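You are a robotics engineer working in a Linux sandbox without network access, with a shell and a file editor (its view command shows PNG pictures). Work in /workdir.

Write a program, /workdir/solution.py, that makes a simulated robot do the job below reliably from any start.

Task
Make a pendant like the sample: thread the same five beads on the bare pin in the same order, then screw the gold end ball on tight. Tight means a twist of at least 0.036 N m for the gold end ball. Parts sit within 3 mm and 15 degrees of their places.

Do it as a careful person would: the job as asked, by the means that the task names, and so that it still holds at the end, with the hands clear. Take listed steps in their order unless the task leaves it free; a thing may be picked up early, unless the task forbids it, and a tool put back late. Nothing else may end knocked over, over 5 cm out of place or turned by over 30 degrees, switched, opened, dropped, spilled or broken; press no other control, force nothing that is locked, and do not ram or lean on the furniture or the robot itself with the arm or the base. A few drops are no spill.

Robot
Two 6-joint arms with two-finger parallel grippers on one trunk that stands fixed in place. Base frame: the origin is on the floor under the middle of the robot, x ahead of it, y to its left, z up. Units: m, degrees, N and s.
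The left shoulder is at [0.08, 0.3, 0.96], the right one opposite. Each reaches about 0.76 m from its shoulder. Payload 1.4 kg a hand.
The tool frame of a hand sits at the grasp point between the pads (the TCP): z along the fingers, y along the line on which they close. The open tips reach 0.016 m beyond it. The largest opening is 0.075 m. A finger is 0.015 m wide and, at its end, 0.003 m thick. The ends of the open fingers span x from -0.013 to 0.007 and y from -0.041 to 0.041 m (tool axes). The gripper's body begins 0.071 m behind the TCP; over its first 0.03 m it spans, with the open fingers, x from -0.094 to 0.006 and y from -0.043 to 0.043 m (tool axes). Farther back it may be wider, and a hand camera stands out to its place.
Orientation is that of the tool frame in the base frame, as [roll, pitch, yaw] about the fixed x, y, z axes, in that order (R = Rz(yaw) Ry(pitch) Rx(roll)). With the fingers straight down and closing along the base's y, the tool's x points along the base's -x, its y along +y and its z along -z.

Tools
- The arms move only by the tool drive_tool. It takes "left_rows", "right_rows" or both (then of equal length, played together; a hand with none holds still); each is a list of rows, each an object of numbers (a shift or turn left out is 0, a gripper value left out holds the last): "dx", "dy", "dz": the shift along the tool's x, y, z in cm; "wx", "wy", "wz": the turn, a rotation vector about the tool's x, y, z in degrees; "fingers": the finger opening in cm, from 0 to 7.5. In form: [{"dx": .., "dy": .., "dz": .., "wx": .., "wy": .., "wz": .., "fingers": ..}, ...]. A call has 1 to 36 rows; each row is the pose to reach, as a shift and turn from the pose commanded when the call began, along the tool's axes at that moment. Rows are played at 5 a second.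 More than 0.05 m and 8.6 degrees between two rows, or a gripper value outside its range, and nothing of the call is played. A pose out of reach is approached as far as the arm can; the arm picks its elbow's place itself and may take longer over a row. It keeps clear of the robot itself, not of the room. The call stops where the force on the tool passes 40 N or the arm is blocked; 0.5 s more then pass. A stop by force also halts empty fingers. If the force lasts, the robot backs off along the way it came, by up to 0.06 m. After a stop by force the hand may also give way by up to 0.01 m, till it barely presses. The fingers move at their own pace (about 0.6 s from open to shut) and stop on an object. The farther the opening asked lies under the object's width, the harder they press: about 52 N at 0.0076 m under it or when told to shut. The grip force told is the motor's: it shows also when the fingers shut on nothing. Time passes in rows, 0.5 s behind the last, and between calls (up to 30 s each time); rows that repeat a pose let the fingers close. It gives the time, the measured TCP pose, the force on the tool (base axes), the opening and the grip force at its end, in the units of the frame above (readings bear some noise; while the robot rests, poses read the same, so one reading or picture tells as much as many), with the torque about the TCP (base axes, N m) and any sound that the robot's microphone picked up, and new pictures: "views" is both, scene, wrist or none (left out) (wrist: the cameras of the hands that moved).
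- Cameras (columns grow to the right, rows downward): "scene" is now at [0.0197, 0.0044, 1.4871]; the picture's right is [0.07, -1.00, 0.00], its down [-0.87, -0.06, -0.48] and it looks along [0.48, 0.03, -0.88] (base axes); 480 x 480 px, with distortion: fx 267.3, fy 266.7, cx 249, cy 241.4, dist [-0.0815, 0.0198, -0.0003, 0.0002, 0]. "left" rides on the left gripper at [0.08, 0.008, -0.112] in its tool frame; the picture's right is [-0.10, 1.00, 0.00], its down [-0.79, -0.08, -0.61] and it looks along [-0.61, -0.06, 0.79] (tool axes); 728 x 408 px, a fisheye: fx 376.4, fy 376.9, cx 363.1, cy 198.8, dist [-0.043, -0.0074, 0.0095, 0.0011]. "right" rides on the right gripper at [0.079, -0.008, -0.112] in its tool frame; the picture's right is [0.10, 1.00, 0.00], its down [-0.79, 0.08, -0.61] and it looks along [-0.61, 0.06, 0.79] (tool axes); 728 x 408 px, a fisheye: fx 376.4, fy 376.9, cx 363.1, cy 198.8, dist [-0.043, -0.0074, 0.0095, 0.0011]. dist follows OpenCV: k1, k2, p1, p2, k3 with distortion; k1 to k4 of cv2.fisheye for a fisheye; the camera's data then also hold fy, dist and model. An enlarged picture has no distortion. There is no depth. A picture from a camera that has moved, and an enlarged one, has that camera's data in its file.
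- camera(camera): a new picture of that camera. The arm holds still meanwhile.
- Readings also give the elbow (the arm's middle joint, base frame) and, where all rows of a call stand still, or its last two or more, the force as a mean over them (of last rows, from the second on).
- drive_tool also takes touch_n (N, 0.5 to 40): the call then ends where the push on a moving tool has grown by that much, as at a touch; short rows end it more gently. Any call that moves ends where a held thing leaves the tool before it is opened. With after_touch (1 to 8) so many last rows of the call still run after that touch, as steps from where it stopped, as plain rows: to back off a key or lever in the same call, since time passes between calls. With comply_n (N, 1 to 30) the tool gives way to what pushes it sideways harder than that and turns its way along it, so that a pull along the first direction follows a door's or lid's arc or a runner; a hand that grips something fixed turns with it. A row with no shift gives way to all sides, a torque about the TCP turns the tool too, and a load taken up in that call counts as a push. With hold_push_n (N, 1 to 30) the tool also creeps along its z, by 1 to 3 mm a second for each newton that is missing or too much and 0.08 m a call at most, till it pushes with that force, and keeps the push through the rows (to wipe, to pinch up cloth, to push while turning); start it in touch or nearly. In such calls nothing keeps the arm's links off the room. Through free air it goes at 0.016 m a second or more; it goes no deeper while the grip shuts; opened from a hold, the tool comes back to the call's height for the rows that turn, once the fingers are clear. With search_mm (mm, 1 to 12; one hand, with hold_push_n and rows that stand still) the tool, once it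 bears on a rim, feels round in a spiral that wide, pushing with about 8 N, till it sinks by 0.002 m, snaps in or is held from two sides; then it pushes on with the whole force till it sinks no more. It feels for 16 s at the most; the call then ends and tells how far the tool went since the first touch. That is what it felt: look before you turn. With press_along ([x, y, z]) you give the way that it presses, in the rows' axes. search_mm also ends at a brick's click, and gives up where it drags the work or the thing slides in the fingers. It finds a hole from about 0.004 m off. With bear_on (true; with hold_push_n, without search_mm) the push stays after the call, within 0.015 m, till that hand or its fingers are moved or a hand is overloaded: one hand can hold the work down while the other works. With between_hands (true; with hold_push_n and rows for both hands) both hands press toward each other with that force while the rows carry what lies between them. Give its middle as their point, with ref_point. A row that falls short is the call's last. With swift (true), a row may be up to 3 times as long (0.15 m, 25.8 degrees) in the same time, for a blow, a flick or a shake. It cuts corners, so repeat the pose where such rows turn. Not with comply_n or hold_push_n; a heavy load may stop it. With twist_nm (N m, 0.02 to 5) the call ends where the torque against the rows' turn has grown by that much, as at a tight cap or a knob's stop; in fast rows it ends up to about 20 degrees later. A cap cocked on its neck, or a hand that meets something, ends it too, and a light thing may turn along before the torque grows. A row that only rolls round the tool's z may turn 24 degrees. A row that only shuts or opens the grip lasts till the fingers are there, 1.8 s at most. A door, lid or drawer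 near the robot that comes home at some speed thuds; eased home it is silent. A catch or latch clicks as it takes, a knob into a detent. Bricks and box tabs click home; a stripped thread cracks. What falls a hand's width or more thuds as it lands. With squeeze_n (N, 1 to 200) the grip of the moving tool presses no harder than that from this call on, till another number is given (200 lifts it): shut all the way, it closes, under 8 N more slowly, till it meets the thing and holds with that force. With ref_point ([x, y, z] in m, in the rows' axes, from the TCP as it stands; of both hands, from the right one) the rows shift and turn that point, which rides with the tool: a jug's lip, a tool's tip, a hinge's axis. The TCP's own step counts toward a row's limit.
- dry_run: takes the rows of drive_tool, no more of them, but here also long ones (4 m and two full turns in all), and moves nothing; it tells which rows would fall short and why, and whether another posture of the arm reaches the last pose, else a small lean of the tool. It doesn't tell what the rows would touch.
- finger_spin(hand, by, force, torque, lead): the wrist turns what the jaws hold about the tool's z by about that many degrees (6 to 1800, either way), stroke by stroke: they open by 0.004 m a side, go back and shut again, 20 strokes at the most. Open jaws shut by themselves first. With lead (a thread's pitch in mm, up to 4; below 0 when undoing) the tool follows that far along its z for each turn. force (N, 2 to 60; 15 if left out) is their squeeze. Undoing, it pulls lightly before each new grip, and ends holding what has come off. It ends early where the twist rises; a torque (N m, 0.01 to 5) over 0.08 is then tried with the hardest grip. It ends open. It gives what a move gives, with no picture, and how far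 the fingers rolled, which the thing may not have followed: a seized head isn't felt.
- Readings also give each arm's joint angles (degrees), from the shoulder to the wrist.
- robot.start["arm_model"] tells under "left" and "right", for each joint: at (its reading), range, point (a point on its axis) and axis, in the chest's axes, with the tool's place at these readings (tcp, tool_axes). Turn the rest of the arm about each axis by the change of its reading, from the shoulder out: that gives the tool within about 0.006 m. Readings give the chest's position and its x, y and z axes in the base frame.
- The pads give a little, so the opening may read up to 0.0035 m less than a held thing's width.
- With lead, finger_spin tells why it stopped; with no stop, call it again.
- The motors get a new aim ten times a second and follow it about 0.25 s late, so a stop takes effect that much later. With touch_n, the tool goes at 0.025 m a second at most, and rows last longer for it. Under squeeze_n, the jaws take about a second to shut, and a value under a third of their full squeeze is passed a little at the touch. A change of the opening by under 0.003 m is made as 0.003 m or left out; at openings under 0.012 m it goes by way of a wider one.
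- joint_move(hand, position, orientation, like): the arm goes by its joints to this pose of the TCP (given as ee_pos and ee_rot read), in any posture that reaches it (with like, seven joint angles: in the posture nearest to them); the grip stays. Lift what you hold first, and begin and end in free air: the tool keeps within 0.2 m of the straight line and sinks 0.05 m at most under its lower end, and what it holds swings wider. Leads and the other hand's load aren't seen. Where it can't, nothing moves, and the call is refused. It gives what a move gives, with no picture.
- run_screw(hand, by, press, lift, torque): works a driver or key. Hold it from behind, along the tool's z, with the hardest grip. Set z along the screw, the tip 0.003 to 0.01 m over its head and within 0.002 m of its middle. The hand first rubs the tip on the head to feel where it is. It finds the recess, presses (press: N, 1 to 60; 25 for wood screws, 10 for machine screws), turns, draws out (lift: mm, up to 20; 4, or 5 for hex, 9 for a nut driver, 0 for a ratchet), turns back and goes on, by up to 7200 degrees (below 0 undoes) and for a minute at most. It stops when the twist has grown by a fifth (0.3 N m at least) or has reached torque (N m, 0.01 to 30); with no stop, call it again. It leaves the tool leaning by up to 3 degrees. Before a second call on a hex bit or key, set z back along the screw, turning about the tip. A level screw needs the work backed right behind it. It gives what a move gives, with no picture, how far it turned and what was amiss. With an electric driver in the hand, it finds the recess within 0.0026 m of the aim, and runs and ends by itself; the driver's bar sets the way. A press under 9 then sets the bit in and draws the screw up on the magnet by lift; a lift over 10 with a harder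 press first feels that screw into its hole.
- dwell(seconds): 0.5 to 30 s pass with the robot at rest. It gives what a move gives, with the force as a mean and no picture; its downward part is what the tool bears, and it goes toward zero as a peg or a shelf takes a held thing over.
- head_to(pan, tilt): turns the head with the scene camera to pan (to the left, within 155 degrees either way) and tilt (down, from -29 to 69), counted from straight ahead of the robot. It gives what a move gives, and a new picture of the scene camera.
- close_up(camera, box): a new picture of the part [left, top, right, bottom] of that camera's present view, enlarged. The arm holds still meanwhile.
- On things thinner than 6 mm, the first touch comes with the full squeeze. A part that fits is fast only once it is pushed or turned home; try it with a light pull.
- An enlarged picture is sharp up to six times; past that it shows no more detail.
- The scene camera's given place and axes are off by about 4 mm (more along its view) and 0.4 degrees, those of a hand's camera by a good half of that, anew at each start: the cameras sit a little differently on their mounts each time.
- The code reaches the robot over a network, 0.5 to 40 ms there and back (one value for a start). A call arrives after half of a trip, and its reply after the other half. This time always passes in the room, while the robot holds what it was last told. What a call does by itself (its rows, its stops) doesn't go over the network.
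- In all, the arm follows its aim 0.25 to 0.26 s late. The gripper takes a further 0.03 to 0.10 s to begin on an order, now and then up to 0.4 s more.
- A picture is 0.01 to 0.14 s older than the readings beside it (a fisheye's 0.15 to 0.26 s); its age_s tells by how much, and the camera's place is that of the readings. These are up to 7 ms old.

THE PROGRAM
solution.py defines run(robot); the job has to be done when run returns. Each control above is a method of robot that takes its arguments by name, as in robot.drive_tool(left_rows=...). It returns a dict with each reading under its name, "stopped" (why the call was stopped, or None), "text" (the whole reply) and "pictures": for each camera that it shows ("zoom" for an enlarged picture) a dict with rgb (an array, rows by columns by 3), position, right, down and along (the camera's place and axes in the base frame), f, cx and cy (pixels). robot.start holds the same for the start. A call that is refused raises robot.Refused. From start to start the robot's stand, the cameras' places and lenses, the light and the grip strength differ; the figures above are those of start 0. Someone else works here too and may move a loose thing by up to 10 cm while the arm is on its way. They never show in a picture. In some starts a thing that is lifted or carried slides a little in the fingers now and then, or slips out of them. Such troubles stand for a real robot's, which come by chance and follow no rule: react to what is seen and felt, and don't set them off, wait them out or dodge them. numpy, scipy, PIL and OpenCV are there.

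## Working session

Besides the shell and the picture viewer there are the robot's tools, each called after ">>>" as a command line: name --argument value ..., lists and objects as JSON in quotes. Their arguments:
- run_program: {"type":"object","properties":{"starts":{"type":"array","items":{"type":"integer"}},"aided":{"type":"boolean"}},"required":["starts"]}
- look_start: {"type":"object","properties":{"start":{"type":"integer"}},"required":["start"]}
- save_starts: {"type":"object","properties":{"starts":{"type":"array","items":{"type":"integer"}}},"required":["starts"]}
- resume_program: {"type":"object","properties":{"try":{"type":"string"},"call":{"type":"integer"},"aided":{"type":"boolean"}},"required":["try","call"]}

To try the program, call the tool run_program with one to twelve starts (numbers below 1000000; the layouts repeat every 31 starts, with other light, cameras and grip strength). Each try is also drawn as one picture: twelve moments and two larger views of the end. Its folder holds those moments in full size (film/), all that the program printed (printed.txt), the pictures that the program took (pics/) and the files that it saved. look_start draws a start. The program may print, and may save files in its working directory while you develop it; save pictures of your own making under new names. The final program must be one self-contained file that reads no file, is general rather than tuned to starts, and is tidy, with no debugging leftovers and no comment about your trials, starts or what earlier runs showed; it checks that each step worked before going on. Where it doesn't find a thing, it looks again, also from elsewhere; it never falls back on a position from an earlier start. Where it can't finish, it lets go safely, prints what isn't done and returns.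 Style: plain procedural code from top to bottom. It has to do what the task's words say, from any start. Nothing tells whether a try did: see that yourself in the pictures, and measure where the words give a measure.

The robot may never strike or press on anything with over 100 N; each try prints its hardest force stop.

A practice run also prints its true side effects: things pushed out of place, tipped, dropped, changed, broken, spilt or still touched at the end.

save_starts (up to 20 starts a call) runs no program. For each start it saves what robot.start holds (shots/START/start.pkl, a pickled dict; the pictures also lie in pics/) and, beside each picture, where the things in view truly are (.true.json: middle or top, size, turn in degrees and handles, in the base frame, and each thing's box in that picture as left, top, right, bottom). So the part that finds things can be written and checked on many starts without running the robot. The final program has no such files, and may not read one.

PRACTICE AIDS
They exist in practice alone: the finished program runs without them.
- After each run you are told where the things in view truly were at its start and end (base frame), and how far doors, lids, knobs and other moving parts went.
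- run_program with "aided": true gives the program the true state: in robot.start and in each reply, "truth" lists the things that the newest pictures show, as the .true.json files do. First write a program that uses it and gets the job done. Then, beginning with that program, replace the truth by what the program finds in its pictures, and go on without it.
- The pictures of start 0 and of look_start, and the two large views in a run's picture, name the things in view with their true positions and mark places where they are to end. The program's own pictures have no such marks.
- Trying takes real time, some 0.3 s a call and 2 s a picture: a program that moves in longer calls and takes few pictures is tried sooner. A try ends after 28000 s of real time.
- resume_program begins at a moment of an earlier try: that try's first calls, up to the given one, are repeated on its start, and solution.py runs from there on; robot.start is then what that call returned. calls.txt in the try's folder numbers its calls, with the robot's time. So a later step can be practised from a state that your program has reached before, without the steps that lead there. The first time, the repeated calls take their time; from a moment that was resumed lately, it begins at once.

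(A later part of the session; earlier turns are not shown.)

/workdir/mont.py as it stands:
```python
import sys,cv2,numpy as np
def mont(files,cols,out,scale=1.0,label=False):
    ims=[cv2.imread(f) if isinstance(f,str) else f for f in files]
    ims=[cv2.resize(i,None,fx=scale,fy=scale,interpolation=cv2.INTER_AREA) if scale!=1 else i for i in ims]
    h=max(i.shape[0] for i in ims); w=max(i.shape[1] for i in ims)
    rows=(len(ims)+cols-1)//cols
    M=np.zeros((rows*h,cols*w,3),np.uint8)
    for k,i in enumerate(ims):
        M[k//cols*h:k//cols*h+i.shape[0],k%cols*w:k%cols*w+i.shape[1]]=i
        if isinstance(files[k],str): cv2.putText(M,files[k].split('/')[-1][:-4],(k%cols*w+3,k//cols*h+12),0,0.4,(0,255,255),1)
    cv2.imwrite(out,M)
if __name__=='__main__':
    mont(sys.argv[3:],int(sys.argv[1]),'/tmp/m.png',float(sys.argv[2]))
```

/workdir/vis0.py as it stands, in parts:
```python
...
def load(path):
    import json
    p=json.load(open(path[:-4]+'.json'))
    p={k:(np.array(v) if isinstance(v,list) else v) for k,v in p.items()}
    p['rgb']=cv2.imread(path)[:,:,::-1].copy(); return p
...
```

>>> run_program --starts '[0,5,2,7,24,21]' --aided true

```text
start 0: the program ran to its end; ended at 318 s after 159 calls; force stops 0; side effects: none; picture: runs/051_start0/film.png
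truly, at the start (base frame, m): green glass bead middle [0.455, 0.11, 0.824], turned -90.0 degrees; fluted silver bead middle [0.375, -0.11, 0.823], turned -90.0 degrees; white pearl bead middle [0.38, 0.155, 0.825], turned -90.0 degrees; pink glass bead middle [0.455, 0.155, 0.824], turned -90.0 degrees; black glass bead middle [0.38, 0.065, 0.823], turned -90.0 degrees; gold end ball middle [0.375, -0.155, 0.826], turned -90.0 degrees; sample pendant middle [0.475, -0.135, 0.861], turned -90.0 degrees; blue glass bead middle [0.38, 0.11, 0.824], turned -90.0 degrees; packing drawer middle [0.503, 0.25, 0.699], slid to 0.0 (shut 0.0, open 0.28); red glass bead middle [0.375, -0.065, 0.823], turned -90.0 degrees; terminal enter key middle [0.601, -0.174, 0.827], slid to -0.0 (shut 0.0, open 0.002); terminal zero key middle [0.601, -0.15, 0.827], slid to -0.0 (shut 0.0, open 0.002); terminal nine key middle [0.622, -0.174, 0.827], slid to -0.0 (shut 0.0, open 0.002); terminal clear key middle [0.601, -0.126, 0.827], slid to -0.0 (shut 0.0, open 0.002); terminal eight key middle [0.622, -0.15, 0.827], slid to -0.0 (shut 0.0, open 0.002); terminal six key middle [0.643, -0.174, 0.827], slid to -0.0 (shut 0.0, open 0.002)
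truly, at the end (base frame, m): green glass bead middle [0.425, 0.0, 0.841], turned -99.0 degrees; fluted silver bead middle [0.384, -0.002, 0.813], turned -81.0 degrees; white pearl bead middle [0.38, 0.155, 0.825], turned -90.0 degrees; pink glass bead middle [0.455, 0.155, 0.824], turned -90.0 degrees; black glass bead middle [0.38, 0.065, 0.823], turned -90.0 degrees; gold end ball middle [0.375, -0.155, 0.826], turned -90.0 degrees; sample pendant middle [0.475, -0.135, 0.861], turned -90.0 degrees; blue glass bead middle [0.38, 0.11, 0.824], turned -90.0 degrees; packing drawer middle [0.503, 0.25, 0.699], slid to 0.0 (shut 0.0, open 0.28); red glass bead middle [0.375, -0.065, 0.823], turned -90.0 degrees; terminal enter key middle [0.601, -0.174, 0.827], slid to -0.0 (shut 0.0, open 0.002); terminal zero key middle [0.601, -0.15, 0.827], slid to -0.0 (shut 0.0, open 0.002); terminal nine key middle [0.622, -0.174, 0.827], slid to -0.0 (shut 0.0, open 0.002); terminal eight key middle [0.622, -0.15, 0.827], slid to -0.0 (shut 0.0, open 0.002); terminal clear key middle [0.601, -0.126, 0.827], slid to -0.0 (shut 0.0, open 0.002); terminal six key middle [0.643, -0.174, 0.827], slid to -0.0 (shut 0.0, open 0.002)
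truly, parts that move: packing drawer slides from 0 (shut) to 280 (open) mm: 0 at the start, 0 to 0 on the way, 0 at the end; terminal enter key slides from 0 (shut) to 2 (open) mm: -0 at the start, -0 to -0 on the way, -0 at the end; terminal zero key slides from 0 (shut) to 2 (open) mm: -0 at the start, -0 to -0 on the way, -0 at the end; terminal nine key slides from 0 (shut) to 2 (open) mm: -0 at the start, -0 to -0 on the way, -0 at the end; terminal clear key slides from 0 (shut) to 2 (open) mm: -0 at the start, -0 to -0 on the way, -0 at the end; terminal eight key slides from 0 (shut) to 2 (open) mm: -0 at the start, -0 to -0 on the way, -0 at the end; terminal six key slides from 0 (shut) to 2 (open) mm: -0 at the start, -0 to -0 on the way, -0 at the end; terminal seven key slides from 0 (shut) to 2 (open) mm: -0 at the start, -0 to -0 on the way, -0 at the end
injected; looking again
injected; looking again
the fingers have no room by the silver part; looking again
the fingers have no room by the silver part; looking again
the fingers have no room by the silver part; looking again
the fingers have no room by the silver part; looking again
the fingers have no room by the silver part; looking again
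Not done: the silver part could not be put in its place.
Still to be put in place: silver, white, pink, black, gold end ball.

start 5: the program ran to its end; ended at 1036 s after 633 calls; force stops 0; side effects: none; picture: runs/051_start5/film.png
truly, at the start (base frame, m): green glass bead middle [0.455, 0.06, 0.824], turned -90.0 degrees; fluted silver bead middle [0.375, -0.16, 0.823], turned -90.0 degrees; white pearl bead middle [0.38, 0.105, 0.825], turned -90.0 degrees; pink glass bead middle [0.455, 0.105, 0.824], turned -90.0 degrees; black glass bead middle [0.38, 0.015, 0.823], turned -90.0 degrees; gold end ball middle [0.375, -0.205, 0.826], turned -90.0 degrees; sample pendant middle [0.475, -0.185, 0.861], turned -90.0 degrees; red glass bead middle [0.375, -0.115, 0.823], turned -90.0 degrees; terminal enter key middle [0.601, -0.224, 0.827], slid to -0.0 (shut 0.0, open 0.002); terminal zero key middle [0.601, -0.2, 0.827], slid to -0.0 (shut 0.0, open 0.002); packing drawer middle [0.503, 0.2, 0.699], slid to 0.0 (shut 0.0, open 0.28); terminal nine key middle [0.622, -0.224, 0.827], slid to -0.0 (shut 0.0, open 0.002); terminal clear key middle [0.601, -0.176, 0.827], slid to -0.0 (shut 0.0, open 0.002); blue glass bead middle [0.38, 0.06, 0.824], turned -90.0 degrees; terminal eight key middle [0.622, -0.2, 0.827], slid to -0.0 (shut 0.0, open 0.002); bare pendant pin middle [0.425, -0.05, 0.857], turned -90.0 degrees
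truly, at the end (base frame, m): green glass bead middle [0.425, -0.051, 0.841], turned -127.0 degrees; fluted silver bead middle [0.426, -0.05, 0.851], turned -92.0 degrees; white pearl bead middle [0.426, -0.05, 0.862], turned -98.0 degrees; pink glass bead middle [0.425, -0.05, 0.874], turned -111.0 degrees; black glass bead middle [0.426, -0.05, 0.884], turned -106.0 degrees; gold end ball middle [0.425, -0.05, 0.895], turned 149.0 degrees; sample pendant middle [0.475, -0.185, 0.861], turned -90.0 degrees; red glass bead middle [0.375, -0.115, 0.823], turned -90.0 degrees; terminal enter key middle [0.601, -0.224, 0.827], slid to -0.0 (shut 0.0, open 0.002); terminal zero key middle [0.601, -0.2, 0.827], slid to -0.0 (shut 0.0, open 0.002); terminal nine key middle [0.622, -0.224, 0.827], slid to -0.0 (shut 0.0, open 0.002); blue glass bead middle [0.38, 0.06, 0.824], turned -90.0 degrees; terminal clear key middle [0.601, -0.176, 0.827], slid to -0.0 (shut 0.0, open 0.002); terminal eight key middle [0.622, -0.2, 0.827], slid to -0.0 (shut 0.0, open 0.002); bare pendant pin middle [0.425, -0.05, 0.857], turned -92.0 degrees; terminal six key middle [0.643, -0.224, 0.827], slid to -0.0 (shut 0.0, open 0.002)
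truly, parts that move: terminal enter key slides from 0 (shut) to 2 (open) mm: -0 at the start, -0 to -0 on the way, -0 at the end; terminal zero key slides from 0 (shut) to 2 (open) mm: -0 at the start, -0 to -0 on the way, -0 at the end; packing drawer slides from 0 (shut) to 280 (open) mm: 0 at the start, 0 to 0 on the way, 0 at the end; terminal nine key slides from 0 (shut) to 2 (open) mm: -0 at the start, -0 to -0 on the way, -0 at the end; terminal clear key slides from 0 (shut) to 2 (open) mm: -0 at the start, -0 to -0 on the way, -0 at the end; terminal eight key slides from 0 (shut) to 2 (open) mm: -0 at the start, -0 to -0 on the way, -0 at the end; terminal seven key slides from 0 (shut) to 2 (open) mm: -0 at the start, -0 to -0 on the way, -0 at the end; terminal six key slides from 0 (shut) to 2 (open) mm: -0 at the start, -0 to -0 on the way, -0 at the end
injected; looking again
injected; looking again
injected; looking again
injected; looking again
Done: green, silver, white, pink, black and the gold ball, screwed tight.

start 2: the program ran to its end; ended at 1071 s after 692 calls; force stops 0; side effects: none; picture: runs/051_start2/film.png
truly, at the start (base frame, m): green glass bead middle [0.455, 0.16, 0.824], turned -90.0 degrees; fluted silver bead middle [0.375, -0.06, 0.823], turned -90.0 degrees; white pearl bead middle [0.38, 0.205, 0.825], turned -90.0 degrees; pink glass bead middle [0.455, 0.205, 0.824], turned -90.0 degrees; black glass bead middle [0.38, 0.115, 0.823], turned -90.0 degrees; gold end ball middle [0.375, -0.105, 0.826], turned -90.0 degrees; blue glass bead middle [0.38, 0.16, 0.824], turned -90.0 degrees; packing drawer middle [0.503, 0.3, 0.699], slid to 0.0 (shut 0.0, open 0.28); sample pendant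 middle [0.475, -0.085, 0.861], turned -90.0 degrees; bare pendant pin middle [0.425, 0.05, 0.857], turned -90.0 degrees; bead board middle [0.425, 0.05, 0.816], turned -90.0 degrees; terminal enter key middle [0.601, -0.124, 0.827], slid to -0.0 (shut 0.0, open 0.002); terminal zero key middle [0.601, -0.1, 0.827], slid to -0.0 (shut 0.0, open 0.002); terminal nine key middle [0.622, -0.124, 0.827], slid to -0.0 (shut 0.0, open 0.002); red glass bead middle [0.375, -0.015, 0.823], turned -90.0 degrees; terminal eight key middle [0.622, -0.1, 0.827], slid to -0.0 (shut 0.0, open 0.002)
truly, at the end (base frame, m): green glass bead middle [0.426, 0.049, 0.841], turned -105.0 degrees; fluted silver bead middle [0.425, 0.05, 0.851], turned -92.0 degrees; white pearl bead middle [0.425, 0.049, 0.862], turned -105.0 degrees; pink glass bead middle [0.425, 0.05, 0.874], turned -117.0 degrees; black glass bead middle [0.425, 0.05, 0.884], turned -97.0 degrees; gold end ball middle [0.425, 0.05, 0.895], turned -162.0 degrees; blue glass bead middle [0.38, 0.16, 0.824], turned -90.0 degrees; packing drawer middle [0.503, 0.3, 0.699], slid to 0.0 (shut 0.0, open 0.28); sample pendant middle [0.475, -0.085, 0.861], turned -90.0 degrees; bare pendant pin middle [0.425, 0.05, 0.857], turned -92.0 degrees; bead board middle [0.425, 0.05, 0.816], turned -90.0 degrees; terminal enter key middle [0.601, -0.124, 0.827], slid to -0.0 (shut 0.0, open 0.002); red glass bead middle [0.375, -0.015, 0.823], turned -90.0 degrees; terminal nine key middle [0.622, -0.124, 0.827], slid to -0.0 (shut 0.0, open 0.002); terminal zero key middle [0.601, -0.1, 0.827], slid to -0.0 (shut 0.0, open 0.002); terminal six key middle [0.643, -0.124, 0.827], slid to -0.0 (shut 0.0, open 0.002)
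truly, parts that move: packing drawer slides from 0 (shut) to 280 (open) mm: 0 at the start, 0 to 0 on the way, 0 at the end; terminal enter key slides from 0 (shut) to 2 (open) mm: -0 at the start, -0 to -0 on the way, -0 at the end; terminal zero key slides from 0 (shut) to 2 (open) mm: -0 at the start, -0 to -0 on the way, -0 at the end; terminal nine key slides from 0 (shut) to 2 (open) mm: -0 at the start, -0 to -0 on the way, -0 at the end; terminal eight key slides from 0 (shut) to 2 (open) mm: -0 at the start, -0 to -0 on the way, -0 at the end; terminal six key slides from 0 (shut) to 2 (open) mm: -0 at the start, -0 to -0 on the way, -0 at the end; terminal clear key slides from 0 (shut) to 2 (open) mm: -0 at the start, -0 to -0 on the way, -0 at the end; terminal five key slides from 0 (shut) to 2 (open) mm: -0 at the start, -0 to -0 on the way, -0 at the end
injected; looking again
injected; looking again
injected; looking again
Done: green, silver, white, pink, black and the gold ball, screwed tight.

start 7: the program ran to its end; ended at 724 s after 416 calls; force stops 0; side effects: none; picture: runs/051_start7/film.png
truly, at the start (base frame, m): green glass bead middle [0.555, 0.11, 0.824], turned -90.0 degrees; fluted silver bead middle [0.475, -0.11, 0.823], turned -90.0 degrees; white pearl bead middle [0.48, 0.155, 0.825], turned -90.0 degrees; pink glass bead middle [0.555, 0.155, 0.824], turned -90.0 degrees; black glass bead middle [0.48, 0.065, 0.823], turned -90.0 degrees; gold end ball middle [0.475, -0.155, 0.826], turned -90.0 degrees; blue glass bead middle [0.48, 0.11, 0.824], turned -90.0 degrees; sample pendant middle [0.575, -0.135, 0.861], turned -90.0 degrees; red glass bead middle [0.475, -0.065, 0.823], turned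 -90.0 degrees; packing drawer middle [0.603, 0.25, 0.699], slid to 0.0 (shut 0.0, open 0.28); bare pendant pin middle [0.525, 0.0, 0.857], turned -90.0 degrees; bead board middle [0.525, 0.0, 0.816], turned -90.0 degrees; terminal enter key middle [0.701, -0.174, 0.827], slid to -0.0 (shut 0.0, open 0.002); terminal zero key middle [0.701, -0.15, 0.827], slid to -0.0 (shut 0.0, open 0.002); terminal clear key middle [0.701, -0.126, 0.827], slid to -0.0 (shut 0.0, open 0.002); terminal eight key middle [0.722, -0.15, 0.827], slid to -0.0 (shut 0.0, open 0.002)
truly, at the end (base frame, m): green glass bead middle [0.526, 0.0, 0.841], turned -97.0 degrees; fluted silver bead middle [0.525, 0.0, 0.851], turned -85.0 degrees; white pearl bead middle [0.525, -0.001, 0.862], turned -99.0 degrees; pink glass bead middle [0.525, 0.0, 0.874], turned -105.0 degrees; black glass bead middle [0.525, 0.0, 0.884], turned -100.0 degrees; gold end ball middle [0.487, -0.102, 0.815], turned 48.0 degrees; blue glass bead middle [0.48, 0.11, 0.824], turned -90.0 degrees; packing drawer middle [0.603, 0.25, 0.699], slid to 0.0 (shut 0.0, open 0.28)
truly, parts that move: packing drawer slides from 0 (shut) to 280 (open) mm: 0 at the start, 0 to 0 on the way, 0 at the end; terminal enter key slides from 0 (shut) to 2 (open) mm: -0 at the start, -0 to -0 on the way, -0 at the end; terminal zero key slides from 0 (shut) to 2 (open) mm: -0 at the start, -0 to -0 on the way, -0 at the end; terminal clear key slides from 0 (shut) to 2 (open) mm: -0 at the start, -0 to -0 on the way, -0 at the end; terminal eight key slides from 0 (shut) to 2 (open) mm: -0 at the start, -0 to -0 on the way, -0 at the end; terminal six key slides from 0 (shut) to 2 (open) mm: -0 at the start, -0 to -0 on the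 way, -0 at the end; terminal seven key slides from 0 (shut) to 2 (open) mm: -0 at the start, -0 to -0 on the way, -0 at the end; pink ring box lid turns from 0 (shut) to 100 (open) degrees: -0 at the start, -0 to -0 on the way, -0 at the end
injected; looking again
injected; looking again
injected; looking again
the black part is not where it was; looking again
the right hand does not reach that far; looking again
the pin is not where it was; looking again
the pin is not where it was; looking again
the pin is not where it was; looking again
the pin is not where it was; looking again
the pin is not where it was; looking again
Not done: the gold part could not be put in its place.
Still to be put in place: gold end ball.

start 24: the program ran to its end; ended at 80 s after 42 calls; force stops 0; side effects: none; picture: runs/051_start24/film.png
truly, at the start (base frame, m): green glass bead middle [0.505, 0.01, 0.824], turned -90.0 degrees; fluted silver bead middle [0.425, -0.21, 0.823], turned -90.0 degrees; white pearl bead middle [0.43, 0.055, 0.825], turned -90.0 degrees; pink glass bead middle [0.505, 0.055, 0.824], turned -90.0 degrees; black glass bead middle [0.43, -0.035, 0.823], turned -90.0 degrees; gold end ball middle [0.425, -0.255, 0.826], turned -90.0 degrees; sample pendant middle [0.525, -0.235, 0.861], turned -90.0 degrees; red glass bead middle [0.425, -0.165, 0.823], turned -90.0 degrees; bare pendant pin middle [0.475, -0.1, 0.857], turned -90.0 degrees; bead board middle [0.475, -0.1, 0.816], turned -90.0 degrees; terminal enter key middle [0.651, -0.274, 0.827], slid to -0.0 (shut 0.0, open 0.002); terminal zero key middle [0.651, -0.25, 0.827], slid to -0.0 (shut 0.0, open 0.002); terminal clear key middle [0.651, -0.226, 0.827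], slid to -0.0 (shut 0.0, open 0.002); terminal nine key middle [0.672, -0.274, 0.827], slid to -0.0 (shut 0.0, open 0.002); terminal eight key middle [0.672, -0.25, 0.827], slid to -0.0 (shut 0.0, open 0.002); packing drawer middle [0.553, 0.15, 0.699], slid to 0.0 (shut 0.0, open 0.28)
truly, at the end (base frame, m): green glass bead middle [0.553, 0.023, 0.814], turned -94.0 degrees; fluted silver bead middle [0.425, -0.21, 0.823], turned -90.0 degrees; white pearl bead middle [0.43, 0.055, 0.825], turned -90.0 degrees; pink glass bead middle [0.505, 0.055, 0.824], turned -89.0 degrees; black glass bead middle [0.43, -0.035, 0.823], turned -90.0 degrees; gold end ball middle [0.425, -0.255, 0.826], turned -90.0 degrees; blue glass bead middle [0.43, 0.01, 0.824], turned -90.0 degrees; bare pendant pin middle [0.475, -0.1, 0.857], turned -90.0 degrees; bead board middle [0.475, -0.1, 0.816], turned -90.0 degrees; guarantee card middle [0.7, -0.052, 0.8], turned -90.0 degrees; red glass bead middle [0.425, -0.165, 0.823], turned -90.0 degrees; pink gift card middle [0.68, -0.135, 0.8], turned -2.0 degrees; sample pendant middle [0.525, -0.235, 0.861], turned -90.0 degrees; packing drawer middle [0.553, 0.15, 0.699], slid to 0.0 (shut 0.0, open 0.28); terminal clear key middle [0.651, -0.226, 0.827], slid to -0.0 (shut 0.0, open 0.002); terminal seven key middle [0.672, -0.226, 0.827], slid to -0.0 (shut 0.0, open 0.002)
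truly, parts that move: terminal enter key slides from 0 (shut) to 2 (open) mm: -0 at the start, -0 to -0 on the way, -0 at the end; terminal zero key slides from 0 (shut) to 2 (open) mm: -0 at the start, -0 to -0 on the way, -0 at the end; terminal clear key slides from 0 (shut) to 2 (open) mm: -0 at the start, -0 to -0 on the way, -0 at the end; terminal nine key slides from 0 (shut) to 2 (open) mm: -0 at the start, -0 to -0 on the way, -0 at the end; terminal eight key slides from 0 (shut) to 2 (open) mm: -0 at the start, -0 to -0 on the way, -0 at the end; packing drawer slides from 0 (shut) to 280 (open) mm: 0 at the start, 0 to 0 on the way, 0 at the end; terminal seven key slides from 0 (shut) to 2 (open) mm: -0 at the start, -0 to -0 on the way, -0 at the end; pink ring box lid turns from 0 (shut) to 100 (open) degrees: -0 at the start, -0 to -0 on the way, -0 at the end
injected; looking again
the right hand does not reach that far; looking again
the right hand does not reach that far; looking again
the right hand does not reach that far; looking again
the right hand does not reach that far; looking again
the right hand does not reach that far; looking again
the left hand could not be taken away: the right hand does not reach that far
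the right hand could not be taken away: the right hand does not reach that far
Not done: the green part could not be put in its place.
Still to be put in place: green, silver, white, pink, black, gold end ball.

start 21: the program ran to its end; ended at 963 s after 595 calls; force stops 0; side effects: none; picture: runs/051_start21/film.png
truly, at the start (base frame, m): green glass bead middle [0.405, 0.06, 0.824], turned -90.0 degrees; fluted silver bead middle [0.325, -0.16, 0.823], turned -90.0 degrees; white pearl bead middle [0.33, 0.105, 0.825], turned -90.0 degrees; pink glass bead middle [0.405, 0.105, 0.824], turned -90.0 degrees; black glass bead middle [0.33, 0.015, 0.823], turned -90.0 degrees; gold end ball middle [0.325, -0.205, 0.826], turned -90.0 degrees; sample pendant middle [0.425, -0.185, 0.861], turned -90.0 degrees; terminal enter key middle [0.551, -0.224, 0.827], slid to -0.0 (shut 0.0, open 0.002); terminal zero key middle [0.551, -0.2, 0.827], slid to -0.0 (shut 0.0, open 0.002); terminal nine key middle [0.572, -0.224, 0.827], slid to -0.0 (shut 0.0, open 0.002); terminal clear key middle [0.551, -0.176, 0.827], slid to -0.0 (shut 0.0, open 0.002); red glass bead middle [0.325, -0.115, 0.823], turned -90.0 degrees; terminal eight key middle [0.572, -0.2, 0.827], slid to -0.0 (shut 0.0, open 0.002); terminal six key middle [0.593, -0.224, 0.827], slid to -0.0 (shut 0.0, open 0.002); terminal seven key middle [0.572, -0.176, 0.827], slid to -0.0 (shut 0.0, open 0.002); packing drawer middle [0.453, 0.2, 0.699], slid to 0.0 (shut 0.0, open 0.28)
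truly, at the end (base frame, m): green glass bead middle [0.376, -0.049, 0.841], turned -126.0 degrees; fluted silver bead middle [0.376, -0.049, 0.851], turned -91.0 degrees; white pearl bead middle [0.376, -0.05, 0.862], turned -104.0 degrees; pink glass bead middle [0.376, -0.05, 0.874], turned -113.0 degrees; black glass bead middle [0.376, -0.05, 0.884], turned -109.0 degrees; gold end ball middle [0.375, -0.05, 0.895], turned 177.0 degrees; sample pendant middle [0.425, -0.185, 0.861], turned -90.0 degrees; terminal enter key middle [0.551, -0.224, 0.827], slid to -0.0 (shut 0.0, open 0.002); red glass bead middle [0.325, -0.115, 0.823], turned -90.0 degrees; terminal zero key middle [0.551, -0.2, 0.827], slid to -0.0 (shut 0.0, open 0.002); terminal nine key middle [0.572, -0.224, 0.827], slid to -0.0 (shut 0.0, open 0.002); terminal eight key middle [0.572, -0.2, 0.827], slid to -0.0 (shut 0.0, open 0.002); terminal clear key middle [0.551, -0.176, 0.827], slid to -0.0 (shut 0.0, open 0.002); terminal six key middle [0.593, -0.224, 0.827], slid to -0.0 (shut 0.0, open 0.002); terminal seven key middle [0.572, -0.176, 0.827], slid to -0.0 (shut 0.0, open 0.002); terminal five key middle [0.593, -0.2, 0.827], slid to -0.0 (shut 0.0, open 0.002)
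truly, parts that move: terminal enter key slides from 0 (shut) to 2 (open) mm: -0 at the start, -0 to -0 on the way, -0 at the end; terminal zero key slides from 0 (shut) to 2 (open) mm: -0 at the start, -0 to -0 on the way, -0 at the end; terminal nine key slides from 0 (shut) to 2 (open) mm: -0 at the start, -0 to -0 on the way, -0 at the end; terminal clear key slides from 0 (shut) to 2 (open) mm: -0 at the start, -0 to -0 on the way, -0 at the end; terminal eight key slides from 0 (shut) to 2 (open) mm: -0 at the start, -0 to -0 on the way, -0 at the end; terminal six key slides from 0 (shut) to 2 (open) mm: -0 at the start, -0 to -0 on the way, -0 at the end; terminal seven key slides from 0 (shut) to 2 (open) mm: -0 at the start, -0 to -0 on the way, -0 at the end; packing drawer slides from 0 (shut) to 280 (open) mm: 0 at the start, 0 to 0 on the way, 0 at the end
injected; looking again
injected; looking again
injected; looking again
injected; looking again
Done: green, silver, white, pink, black and the gold ball, screwed tight.
```

```bash
cd /workdir; cp final_v8.py solution.py; for s in 0 5 2 7 24 21; do echo "== $s"; grep -E 'INJECT|TROUBLE|HAND|first|RESULT' runs/051_start$s/dbg.txt | cut -c1-130 | uniq | head -34; done
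```

```text
== 0
  50.6 HAND green left
  54.8 first green 0.76 vs map [-1.66 -1.05] ([30, 110, -72], 0)
  74.1 INJECT green (80, 120) 2.161559403859293
  86.8 TROUBLE injected
  97.2 HAND green left
 111.0 RESULT green ([80, 126, -82], 0) tone 3.59 0.03 [ 1.16 -3.01]
 115.5 first green 0.82 vs map [-2.02 -3.  ] ([80, 126, -82], 0)
 159.3 RESULT green ([0, 0, -55], 0) tone 0.0 0.65 [-1.39 -1.59]
 159.3 HAND silver right
 174.6 first silver 0.66 vs map [ 2.25 -1.22] ([-50, -110, -73], 0)
 186.1 INJECT silver (-42, 0) 11.418797211045963
 199.5 TROUBLE injected
 210.2 HAND silver right
 223.1 RESULT silver ([-41, -2, -83], 0) tone 0.1 0.19 [  8.83 -13.02]
 224.9 TROUBLE the fingers have no room by the silver part
 232.1 HAND silver right
 244.9 RESULT silver ([-41, -2, -83], 0) tone 0.08 0.16 [-9.54  9.57]
 246.5 TROUBLE the fingers have no room by the silver part
 253.4 HAND silver right
 266.1 RESULT silver ([-41, -2, -83], 0) tone 0.02 0.17 [-11.58   9.59]
 267.7 TROUBLE the fingers have no room by the silver part
 275.2 HAND silver right
 287.9 RESULT silver ([-41, -2, -83], 0) tone 0.05 0.19 [  8.43 -12.9 ]
 289.4 TROUBLE the fingers have no room by the silver part
 296.1 HAND silver right
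 309.0 RESULT silver ([-41, -2, -83], 0) tone 0.11 0.18 [  8.59 -11.85]
 310.5 TROUBLE the fingers have no room by the silver part
== 5
  50.7 HAND green left
  55.0 first green 0.75 vs map [-4.82 -3.35] ([30, 110, -72], 0)
  69.2 INJECT green (-80, 28) 15.0
  83.0 TROUBLE injected
  93.7 HAND green right
 106.8 RESULT green ([-77, 29, -82], 0) tone 4.2 0.01 [-2.54 -0.6 ]
 110.3 first green 0.86 vs map [-2.74 -0.37] ([-77, 29, -82], 0)
 165.1 RESULT green ([0, 0, -55], 0) tone 0.0 0.6 [-0.63 -0.13]
 165.1 HAND silver right
 169.1 first silver 0.65 vs map [ 1.13 -2.25] ([-50, -110, -73], 0)
 192.3 INJECT silver (52, 0) -15.54115450236226
 228.2 RESULT silver ([1, 0, -45], 0) tone 0.0 0.51 [ 0.89 -1.15]
 228.2 HAND white left
 244.2 first white 0.86 vs map [-3.43  0.97] ([-45, 155, -71], 0)
 255.6 INJECT white (80, -30) -0.8705727075619863
 283.6 RESULT white ([0, 1, -34], 0) tone 0.0 0.71 [-0.82 -2.43]
 283.6 HAND pink left
 288.3 first pink 0.82 vs map [-4.29 -1.01] ([30, 155, -72], 0)
 302.5 INJECT pink (0, 173) 14.91747178109334
 316.4 TROUBLE injected
 328.4 HAND pink left
 340.2 RESULT pink ([3, 177, -82], 0) tone 5.93 0.04 [-0.5  -1.89]
 346.2 first pink 0.82 vs map [-3.87 -2.21] ([3, 177, -82], 0)
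 387.4 RESULT pink ([0, 0, -22], 0) tone 0.0 0.73 [-1.7  -3.97]
 387.4 HAND black right
 402.3 first black 0.74 vs map [-3.97  0.64] ([-45, 65, -73], 0)
 422.0 INJECT black (-80, -100) 15.0
 436.3 TROUBLE injected
 445.9 HAND black right
 455.7 RESULT black ([-77, -99, -83], 0) tone 0.13 0.17 [ -5.78 -10.76]
 459.9 first black 0.84 vs map [ 2.71 -2.65] ([-77, -99, -83], 0)
 502.2 RESULT black ([0, 0, -12], 0) tone 0.0 0.71 [-0.94  0.47]
 502.2 HAND gold right
 506.9 first gold 0.75 vs map [ 1.04 -3.19] ([-50, -155, -70], 0)
== 2
  52.1 HAND green left
  56.5 first green 0.78 vs map [-3.56  4.56] ([30, 110, -72], 0)
  78.6 INJECT green (-80, -30) 15.0
  92.6 TROUBLE injected
 103.1 HAND green left
 116.4 RESULT green ([-81, -27, -82], 0) tone 4.66 0.02 [ 1.81 -1.44]
 120.1 first green 0.84 vs map [-1.47 -3.  ] ([-81, -27, -82], 0)
 176.0 RESULT green ([1, 0, -55], 0) tone 0.0 0.66 [1.25 1.44]
 176.0 HAND silver left
 180.2 first silver 0.68 vs map [ 1.44 -2.82] ([-50, -110, -73], 0)
 198.0 INJECT silver (8, -95) 10.109601457388177
 210.7 TROUBLE injected
 222.2 HAND silver left
 234.8 RESULT silver ([6, -95, -83], 0) tone 0.15 0.18 [-5.27 12.72]
 238.6 first silver 0.71 vs map [ 0.56 -0.63] ([6, -95, -83], 0)
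 295.1 RESULT silver ([0, 0, -45], 0) tone 0.17 0.61 [0.32 1.73]
 295.1 HAND white left
 299.6 first white 0.88 vs map [-5.02  2.11] ([-45, 155, -71], 0)
 319.1 INJECT white (0, 90) 10.312836371941197
 332.6 TROUBLE injected
 342.1 HAND white left
 353.6 RESULT white ([2, 88, -81], 0) tone 0.0 0.25 [ 1.73 -0.12]
 357.4 first white 0.88 vs map [-2.65  3.01] ([2, 88, -81], 0)
 403.8 RESULT white ([0, -1, -34], 0) tone 0.0 0.76 [0.41 0.64]
 403.8 HAND pink left
 408.2 first pink 0.84 vs map [-4.53  5.15] ([30, 155, -72], 0)
 441.1 INJECT pink (78, -95) -24.323423728833596
 468.3 RESULT pink ([0, 0, -22], 0) tone 0.0 0.64 [0.32 1.8 ]
 468.3 HAND black left
 471.8 first black 0.68 vs map [-1.53  1.3 ] ([-45, 65, -73], 0)
 489.3 INJECT black (40, 45) -26.33100577126956
 582.1 RESULT black ([0, 1, -12], 0) tone 0.0 0.69 [-0.23  2.17]
 582.1 HAND gold right
 598.2 first gold 0.79 vs map [1.42 0.49] ([-50, -155, -70], 0)
== 7
  55.7 HAND green left
  60.1 first green 0.77 vs map [-1.88 -3.11] ([30, 110, -72], 0)
  71.6 INJECT green (-80, 28) 15.0
  85.4 TROUBLE injected
  96.1 HAND green left
 111.2 RESULT green ([-78, 26, -82], 0) tone 4.16 0.02 [ 1.79 -4.57]
 115.0 first green 0.84 vs map [-3.79  1.3 ] ([-78, 26, -82], 0)
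 170.0 RESULT green ([1, 0, -55], 0) tone 0.0 0.68 [ 1.29 -2.75]
 170.0 HAND silver right
 188.5 first silver 0.69 vs map [ 1.86 -1.69] ([-50, -110, -73], 0)
 208.8 INJECT silver (52, 0) -30.851353248173673
 240.4 RESULT silver ([0, 0, -45], 0) tone 0.08 0.68 [-0.14  0.96]
 240.4 HAND white left
 259.3 first white 0.87 vs map [-3.24  0.62] ([-45, 155, -71], 0)
 270.7 INJECT white (80, -30) -1000.0
 299.8 RESULT white ([0, -1, -34], 0) tone 0.0 0.8 [ 0.74 -3.74]
 299.8 HAND pink left
 304.3 first pink 0.82 vs map [-1.74 -3.25] ([30, 155, -72], 0)
 315.8 INJECT pink (0, 173) 13.88381962800824
 329.8 TROUBLE injected
 342.4 HAND pink left
 355.0 RESULT pink ([-3, 179, -82], 0) tone 5.45 0.04 [-0.02 -3.57]
 361.0 first pink 0.84 vs map [ 1.08 -6.1 ] ([-3, 179, -82], 0)
 404.5 RESULT pink ([0, 0, -22], 0) tone 0.0 0.73 [ 0.55 -4.35]
 404.5 HAND black left
 408.3 first black 0.73 vs map [-2.64  1.39] ([-45, 65, -73], 0)
 427.9 INJECT black (-80, -100) 15.0
 442.1 TROUBLE injected
 454.9 HAND black left
 466.6 RESULT black ([-79, -98, -83], 0) tone 4.86 0.29 [-0.43 -3.6 ]
 470.3 first black 0.19 vs map [4.33 1.88] ([-79, -98, -83], 0)
 470.3 TROUBLE the black part is not where it was
 479.8 HAND black right
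 491.6 RESULT black ([-79, -98, -83], 0) tone 4.7 0.37 [-1.6   0.63]
== 24
  34.6 HAND green right
  38.8 first green 0.77 vs map [ 1.06 -2.08] ([30, 110, -72], 0)
  55.3 INJECT green (80, 120) 11.477720798483073
  67.9 TROUBLE injected
  72.8 TROUBLE the right hand does not reach that far
  74.0 TROUBLE the right hand does not reach that far
  75.3 TROUBLE the right hand does not reach that far
  76.6 TROUBLE the right hand does not reach that far
  77.9 TROUBLE the right hand does not reach that far
== 21
  50.0 HAND green left
  54.2 first green 0.78 vs map [ 3.87 -2.36] ([30, 110, -72], 0)
  68.3 INJECT green (-80, -30) 15.0
  82.4 TROUBLE injected
  93.8 HAND green right
 106.9 RESULT green ([-79, -30, -82], 0) tone 5.07 0.01 [1.48 0.72]
 110.5 first green 0.83 vs map [1.4  1.19] ([-79, -30, -82], 0)
 143.9 RESULT green ([0, 1, -55], 0) tone 0.0 0.72 [0.97 1.78]
 143.9 HAND silver right
 148.0 first silver 0.72 vs map [1.96 1.26] ([-50, -110, -73], 0)
 173.5 INJECT silver (8, -95) 14.777772246831674
 186.3 TROUBLE injected
 195.6 HAND silver right
 208.0 RESULT silver ([5, -98, -83], 0) tone 4.65 0.27 [-0.06  1.22]
 212.2 first silver 0.75 vs map [1.08 2.95] ([5, -98, -83], 0)
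 253.1 RESULT silver ([0, 1, -45], 0) tone 0.03 0.62 [1.56 1.53]
 253.1 HAND white left
 268.7 first white 0.86 vs map [6.47 1.92] ([-45, 155, -71], 0)
 282.5 INJECT white (0, 90) 10.154368490983089
 295.9 TROUBLE injected
 306.9 HAND white left
 319.7 RESULT white ([-2, 94, -81], 0) tone 0.0 0.22 [-1.06 -3.33]
 324.4 first white 0.86 vs map [ 2.   -2.43] ([-2, 94, -81], 0)
 379.6 RESULT white ([0, 0, -34], 0) tone 0.0 0.72 [ 1.15 -1.39]
 379.6 HAND pink left
 383.9 first pink 0.81 vs map [ 5.66 -1.98] ([30, 155, -72], 0)
 394.9 INJECT pink (78, -95) -16.91591298679449
 419.3 RESULT pink ([0, 0, -22], 0) tone 0.0 0.75 [ 0.28 -2.92]
 419.3 HAND black right
 433.6 first black 0.79 vs map [1.64 0.84] ([-45, 65, -73], 0)
 450.2 INJECT black (40, 45) 9.16287887215007
 464.4 TROUBLE injected
 477.4 HAND black right
 487.1 RESULT black ([40, 45, -83], 0) tone 5.14 0.16 [1.48 0.63]
```

```bash
cd /workdir; echo == 0; grep -A22 'INJECT silver' runs/051_start0/dbg.txt | cut -c1-150; echo == 7;  grep -A24 'INJECT black' runs/051_start7/dbg.txt | cut -c1-150 | tail -14;  grep -A50 'INJECT gold' runs/051_start7/dbg.txt | cut -c1-170; echo == 24; grep -B3 -A4 'INJECT' runs/051_start24/dbg.txt | cut -c1-150
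```

```text
== 0
 186.1 INJECT silver (-42, 0) 11.418797211045963
 199.5    fingers right 0.026 0.0257 0.0  []
 199.5 TROUBLE injected
 210.2 board [1.   0.99]
 210.2 board [1. 1.]
 210.2 holder [421.44  -2.96 835.69] 0.76
 210.2 holder [ 470.12 -137.36  835.69] 0.7
 210.2 balls [0.01 0.41]
 210.2 survey pink [453.3  151.36 827.19] 0.71
 210.2 survey blue [378.04 106.93 827.19] 0.74
 210.2 survey red [371.47 -67.51 826.19] 0.69
 210.2 survey white [378.17 151.67 828.19] 0.84
 210.2 survey gold [ 370.85 -157.51  828.19] 0.58
 210.2 survey silver [374.97  -4.88 826.19] 0.51
 210.2 survey black [374.96  -4.96 826.19] 0.55
 210.2 room silver left [-1.01 -1.02 -1.03]
 210.2 room silver right [-0.99 -0.96 -0.94]
 210.2 HAND silver right
 223.1 RESULT silver ([-41, -2, -83], 0) tone 0.1 0.19 [  8.83 -13.02]
 224.9 room silver right [-0.99 -0.96 -0.94]
 224.9 TROUBLE the fingers have no room by the silver part
 232.1 board [1.   0.99]
 232.1 board [1. 1.]
== 7
 454.9 survey black [469.86  69.5  823.89] 0.4
 454.9 HAND black left
 466.6 RESULT black ([-79, -98, -83], 0) tone 4.86 0.29 [-0.43 -3.6 ]
 470.3 first black 0.19 vs map [4.33 1.88] ([-79, -98, -83], 0)
 470.3 TROUBLE the black part is not where it was
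 479.8 board [1. 1.]
 479.8 board [1. 1.]
 479.8 holder [522.19   6.68 835.25] 0.74
 479.8 holder [ 571.86 -127.24  835.25] 0.7
 479.8 balls [0.09 0.46]
 479.8 survey blue [477.87 116.22 826.75] 0.69
 479.8 survey red [473.05 -58.03 825.75] 0.66
 479.8 survey gold [ 473.58 -147.92  827.75] 0.58
 479.8 survey black [434.81 -90.   825.75] 0.4
 568.1 INJECT gold (0, 48) 3.6310609021449203
 575.1 TROUBLE the right hand does not reach that far
 581.4 board [1.98 2.43]
 582.9 board [1. 1.]
 582.9 board [1.01 1.  ]
 582.9 holder [523.32   6.86 833.39] 0.74
 582.9 holder [ 573.32 -127.47  833.39] 0.7
 582.9 balls [0.11 0.5 ]
 582.9 survey blue [479.11 116.69 824.89] 0.69
 582.9 survey red [474.38 -58.08 823.89] 0.66
 582.9 HAND gold right
 591.7 pin gold top [-1.38  2.25] 0.71 z -8.1 lean [-0.44  1.54] 0.5
 594.7 TROUBLE the pin is not where it was
 604.3 board [1. 1.]
 604.3 board [1.01 1.  ]
 604.3 holder [523.32   6.86 833.39] 0.74
 604.3 holder [ 573.32 -127.47  833.39] 0.71
 604.3 balls [0.13 0.49]
 604.3 survey blue [479.11 116.69 824.89] 0.69
 604.3 survey red [474.38 -58.08 823.89] 0.67
 604.3 HAND gold right
 616.8 pin gold top [-1.23  1.9 ] 0.67 z -8.2 lean [-0.5   1.55] 0.5
 620.0 TROUBLE the pin is not where it was
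 629.5 board [1. 1.]
 629.5 board [1.01 1.  ]
 629.5 holder [523.32   6.86 833.39] 0.74
 629.5 holder [ 573.32 -127.47  833.39] 0.71
 629.5 balls [0.12 0.49]
 629.5 survey blue [479.11 116.69 824.89] 0.69
 629.5 survey red [474.42 -58.08 823.89] 0.67
 629.5 HAND gold right
 643.6 pin gold top [-0.52  0.83] 0.64 z -8.7 lean [-0.43  1.53] 0.5
 646.7 TROUBLE the pin is not where it was
 657.0 board [1.01 1.  ]
 657.0 board [1.01 1.01]
 657.0 holder [519.04   5.13 833.39] 0.74
 657.0 holder [ 568.61 -129.24  833.39] 0.71
 657.0 balls [0.15 0.49]
 657.0 survey blue [474.96 114.6  824.89] 0.69
 657.0 survey red [469.81 -60.09 823.89] 0.68
 657.0 HAND gold right
 671.0 pin gold top [2.96 3.49] 0.44 z -7.6 lean [-0.36  1.47] 0.5
 674.3 TROUBLE the pin is not where it was
 683.7 board [1.01 1.  ]
 683.7 board [1.01 1.01]
 683.7 holder [519.04   5.13 833.39] 0.74
 683.7 holder [ 568.61 -129.24  833.39] 0.71
 683.7 balls [0.16 0.49]
 683.7 survey blue [474.96 114.6  824.89] 0.69
 683.7 survey red [469.81 -60.09 823.89] 0.67
 683.7 HAND gold right
== 24
  53.4    fingers right 0 0.0146 9.8  []
  53.4   gripped [-1.06  0.59 12.  ] ([30, 110, -72], 0)
  55.3 room green right [   11.48 -1000.   -1000.  ]
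  55.3 INJECT green (80, 120) 11.477720798483073
  67.9    fingers right 0.026 0.0256 0.0  []
  67.9 TROUBLE injected
  72.8 TROUBLE the right hand does not reach that far
  74.0 TROUBLE the right hand does not reach that far
```

```bash
cd /workdir; grep -E 'map error| pin |holder \[[ 0-9][0-9]' runs/051_start7/dbg.txt | grep -v '\[ 5[67]' | cut -c1-110 | head -36; cd runs/051_start7; ls d*.jpg | tail -3; python3 - <<'EOF'
import glob,os,json,sys
sys.path.insert(0,'/workdir')
from mont import mont
fs=sorted(glob.glob('pics/*_zoom.png'),key=lambda f:int(os.path.basename(f).split('_')[0]))
fs=[f for f in fs if json.load(open(f[:-3]+'json'))['position'][2]<1.2]
print(fs[-14:]); mont(fs[-11:-7]+fs[-2:],3,'/tmp/m.png',0.55)
EOF
```

```text
  18.0 holder [520.96   6.31 833.39] 0.83
  18.0 map error [-4.04  6.31  0.39]
  37.8 holder [ 2.06 -2.08 -0.46] 0.79
  55.7 holder [ 1.71  1.27 -1.18] 0.68
  96.1 holder [520.96   6.31 833.39] 0.83
 146.1 pin green top [ 0.11 -0.02] 0.72 z -1.2 lean [ 0.52 -1.42] 0.73
 215.0 pin silver top [-1.03  1.4 ] 0.74 z -3.0 lean [-0.19  0.92] 0.74
 277.3 pin white top [-1.19 -2.29] 0.77 z -1.2 lean [ 0.52 -1.47] 0.61
 342.4 holder [520.71   6.31 833.39] 0.77
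 380.8 pin pink top [-0.79 -3.01] 0.74 z -1.3 lean [ 0.52 -1.14] 0.67
 454.9 holder [520.71   6.31 833.39] 0.78
 479.8 holder [522.19   6.68 835.25] 0.74
 514.2 pin black top [-1.99  0.89] 0.72 z -4.1 lean [-0.3   0.87] 0.71
 582.9 holder [523.32   6.86 833.39] 0.74
 591.7 pin gold top [-1.38  2.25] 0.71 z -8.1 lean [-0.44  1.54] 0.5
 594.7 TROUBLE the pin is not where it was
 604.3 holder [523.32   6.86 833.39] 0.74
 616.8 pin gold top [-1.23  1.9 ] 0.67 z -8.2 lean [-0.5   1.55] 0.5
 620.0 TROUBLE the pin is not where it was
 629.5 holder [523.32   6.86 833.39] 0.74
 643.6 pin gold top [-0.52  0.83] 0.64 z -8.7 lean [-0.43  1.53] 0.5
 646.7 TROUBLE the pin is not where it was
 657.0 holder [519.04   5.13 833.39] 0.74
 671.0 pin gold top [2.96 3.49] 0.44 z -7.6 lean [-0.36  1.47] 0.5
 674.3 TROUBLE the pin is not where it was
 683.7 holder [519.04   5.13 833.39] 0.74
 697.8 pin gold top [3.16 2.48] 0.45 z -6.4 lean [-0.13  1.51] 0.53
 701.0 TROUBLE the pin is not where it was
d376_tip.jpg
d377_gold.jpg
d378_gold.jpg
['pics/375_zoom.png', 'pics/377_zoom.png', 'pics/379_zoom.png', 'pics/382_zoom.png', 'pics/397_zoom.png', 'pics/399_zoom.png', 'pics/409_zoom.png', 'pics/411_zoom.png', 'pics/421_zoom.png', 'pics/423_zoom.png', 'pics/433_zoom.png', 'pics/435_zoom.png', 'pics/445_zoom.png', 'pics/447_zoom.png']
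```

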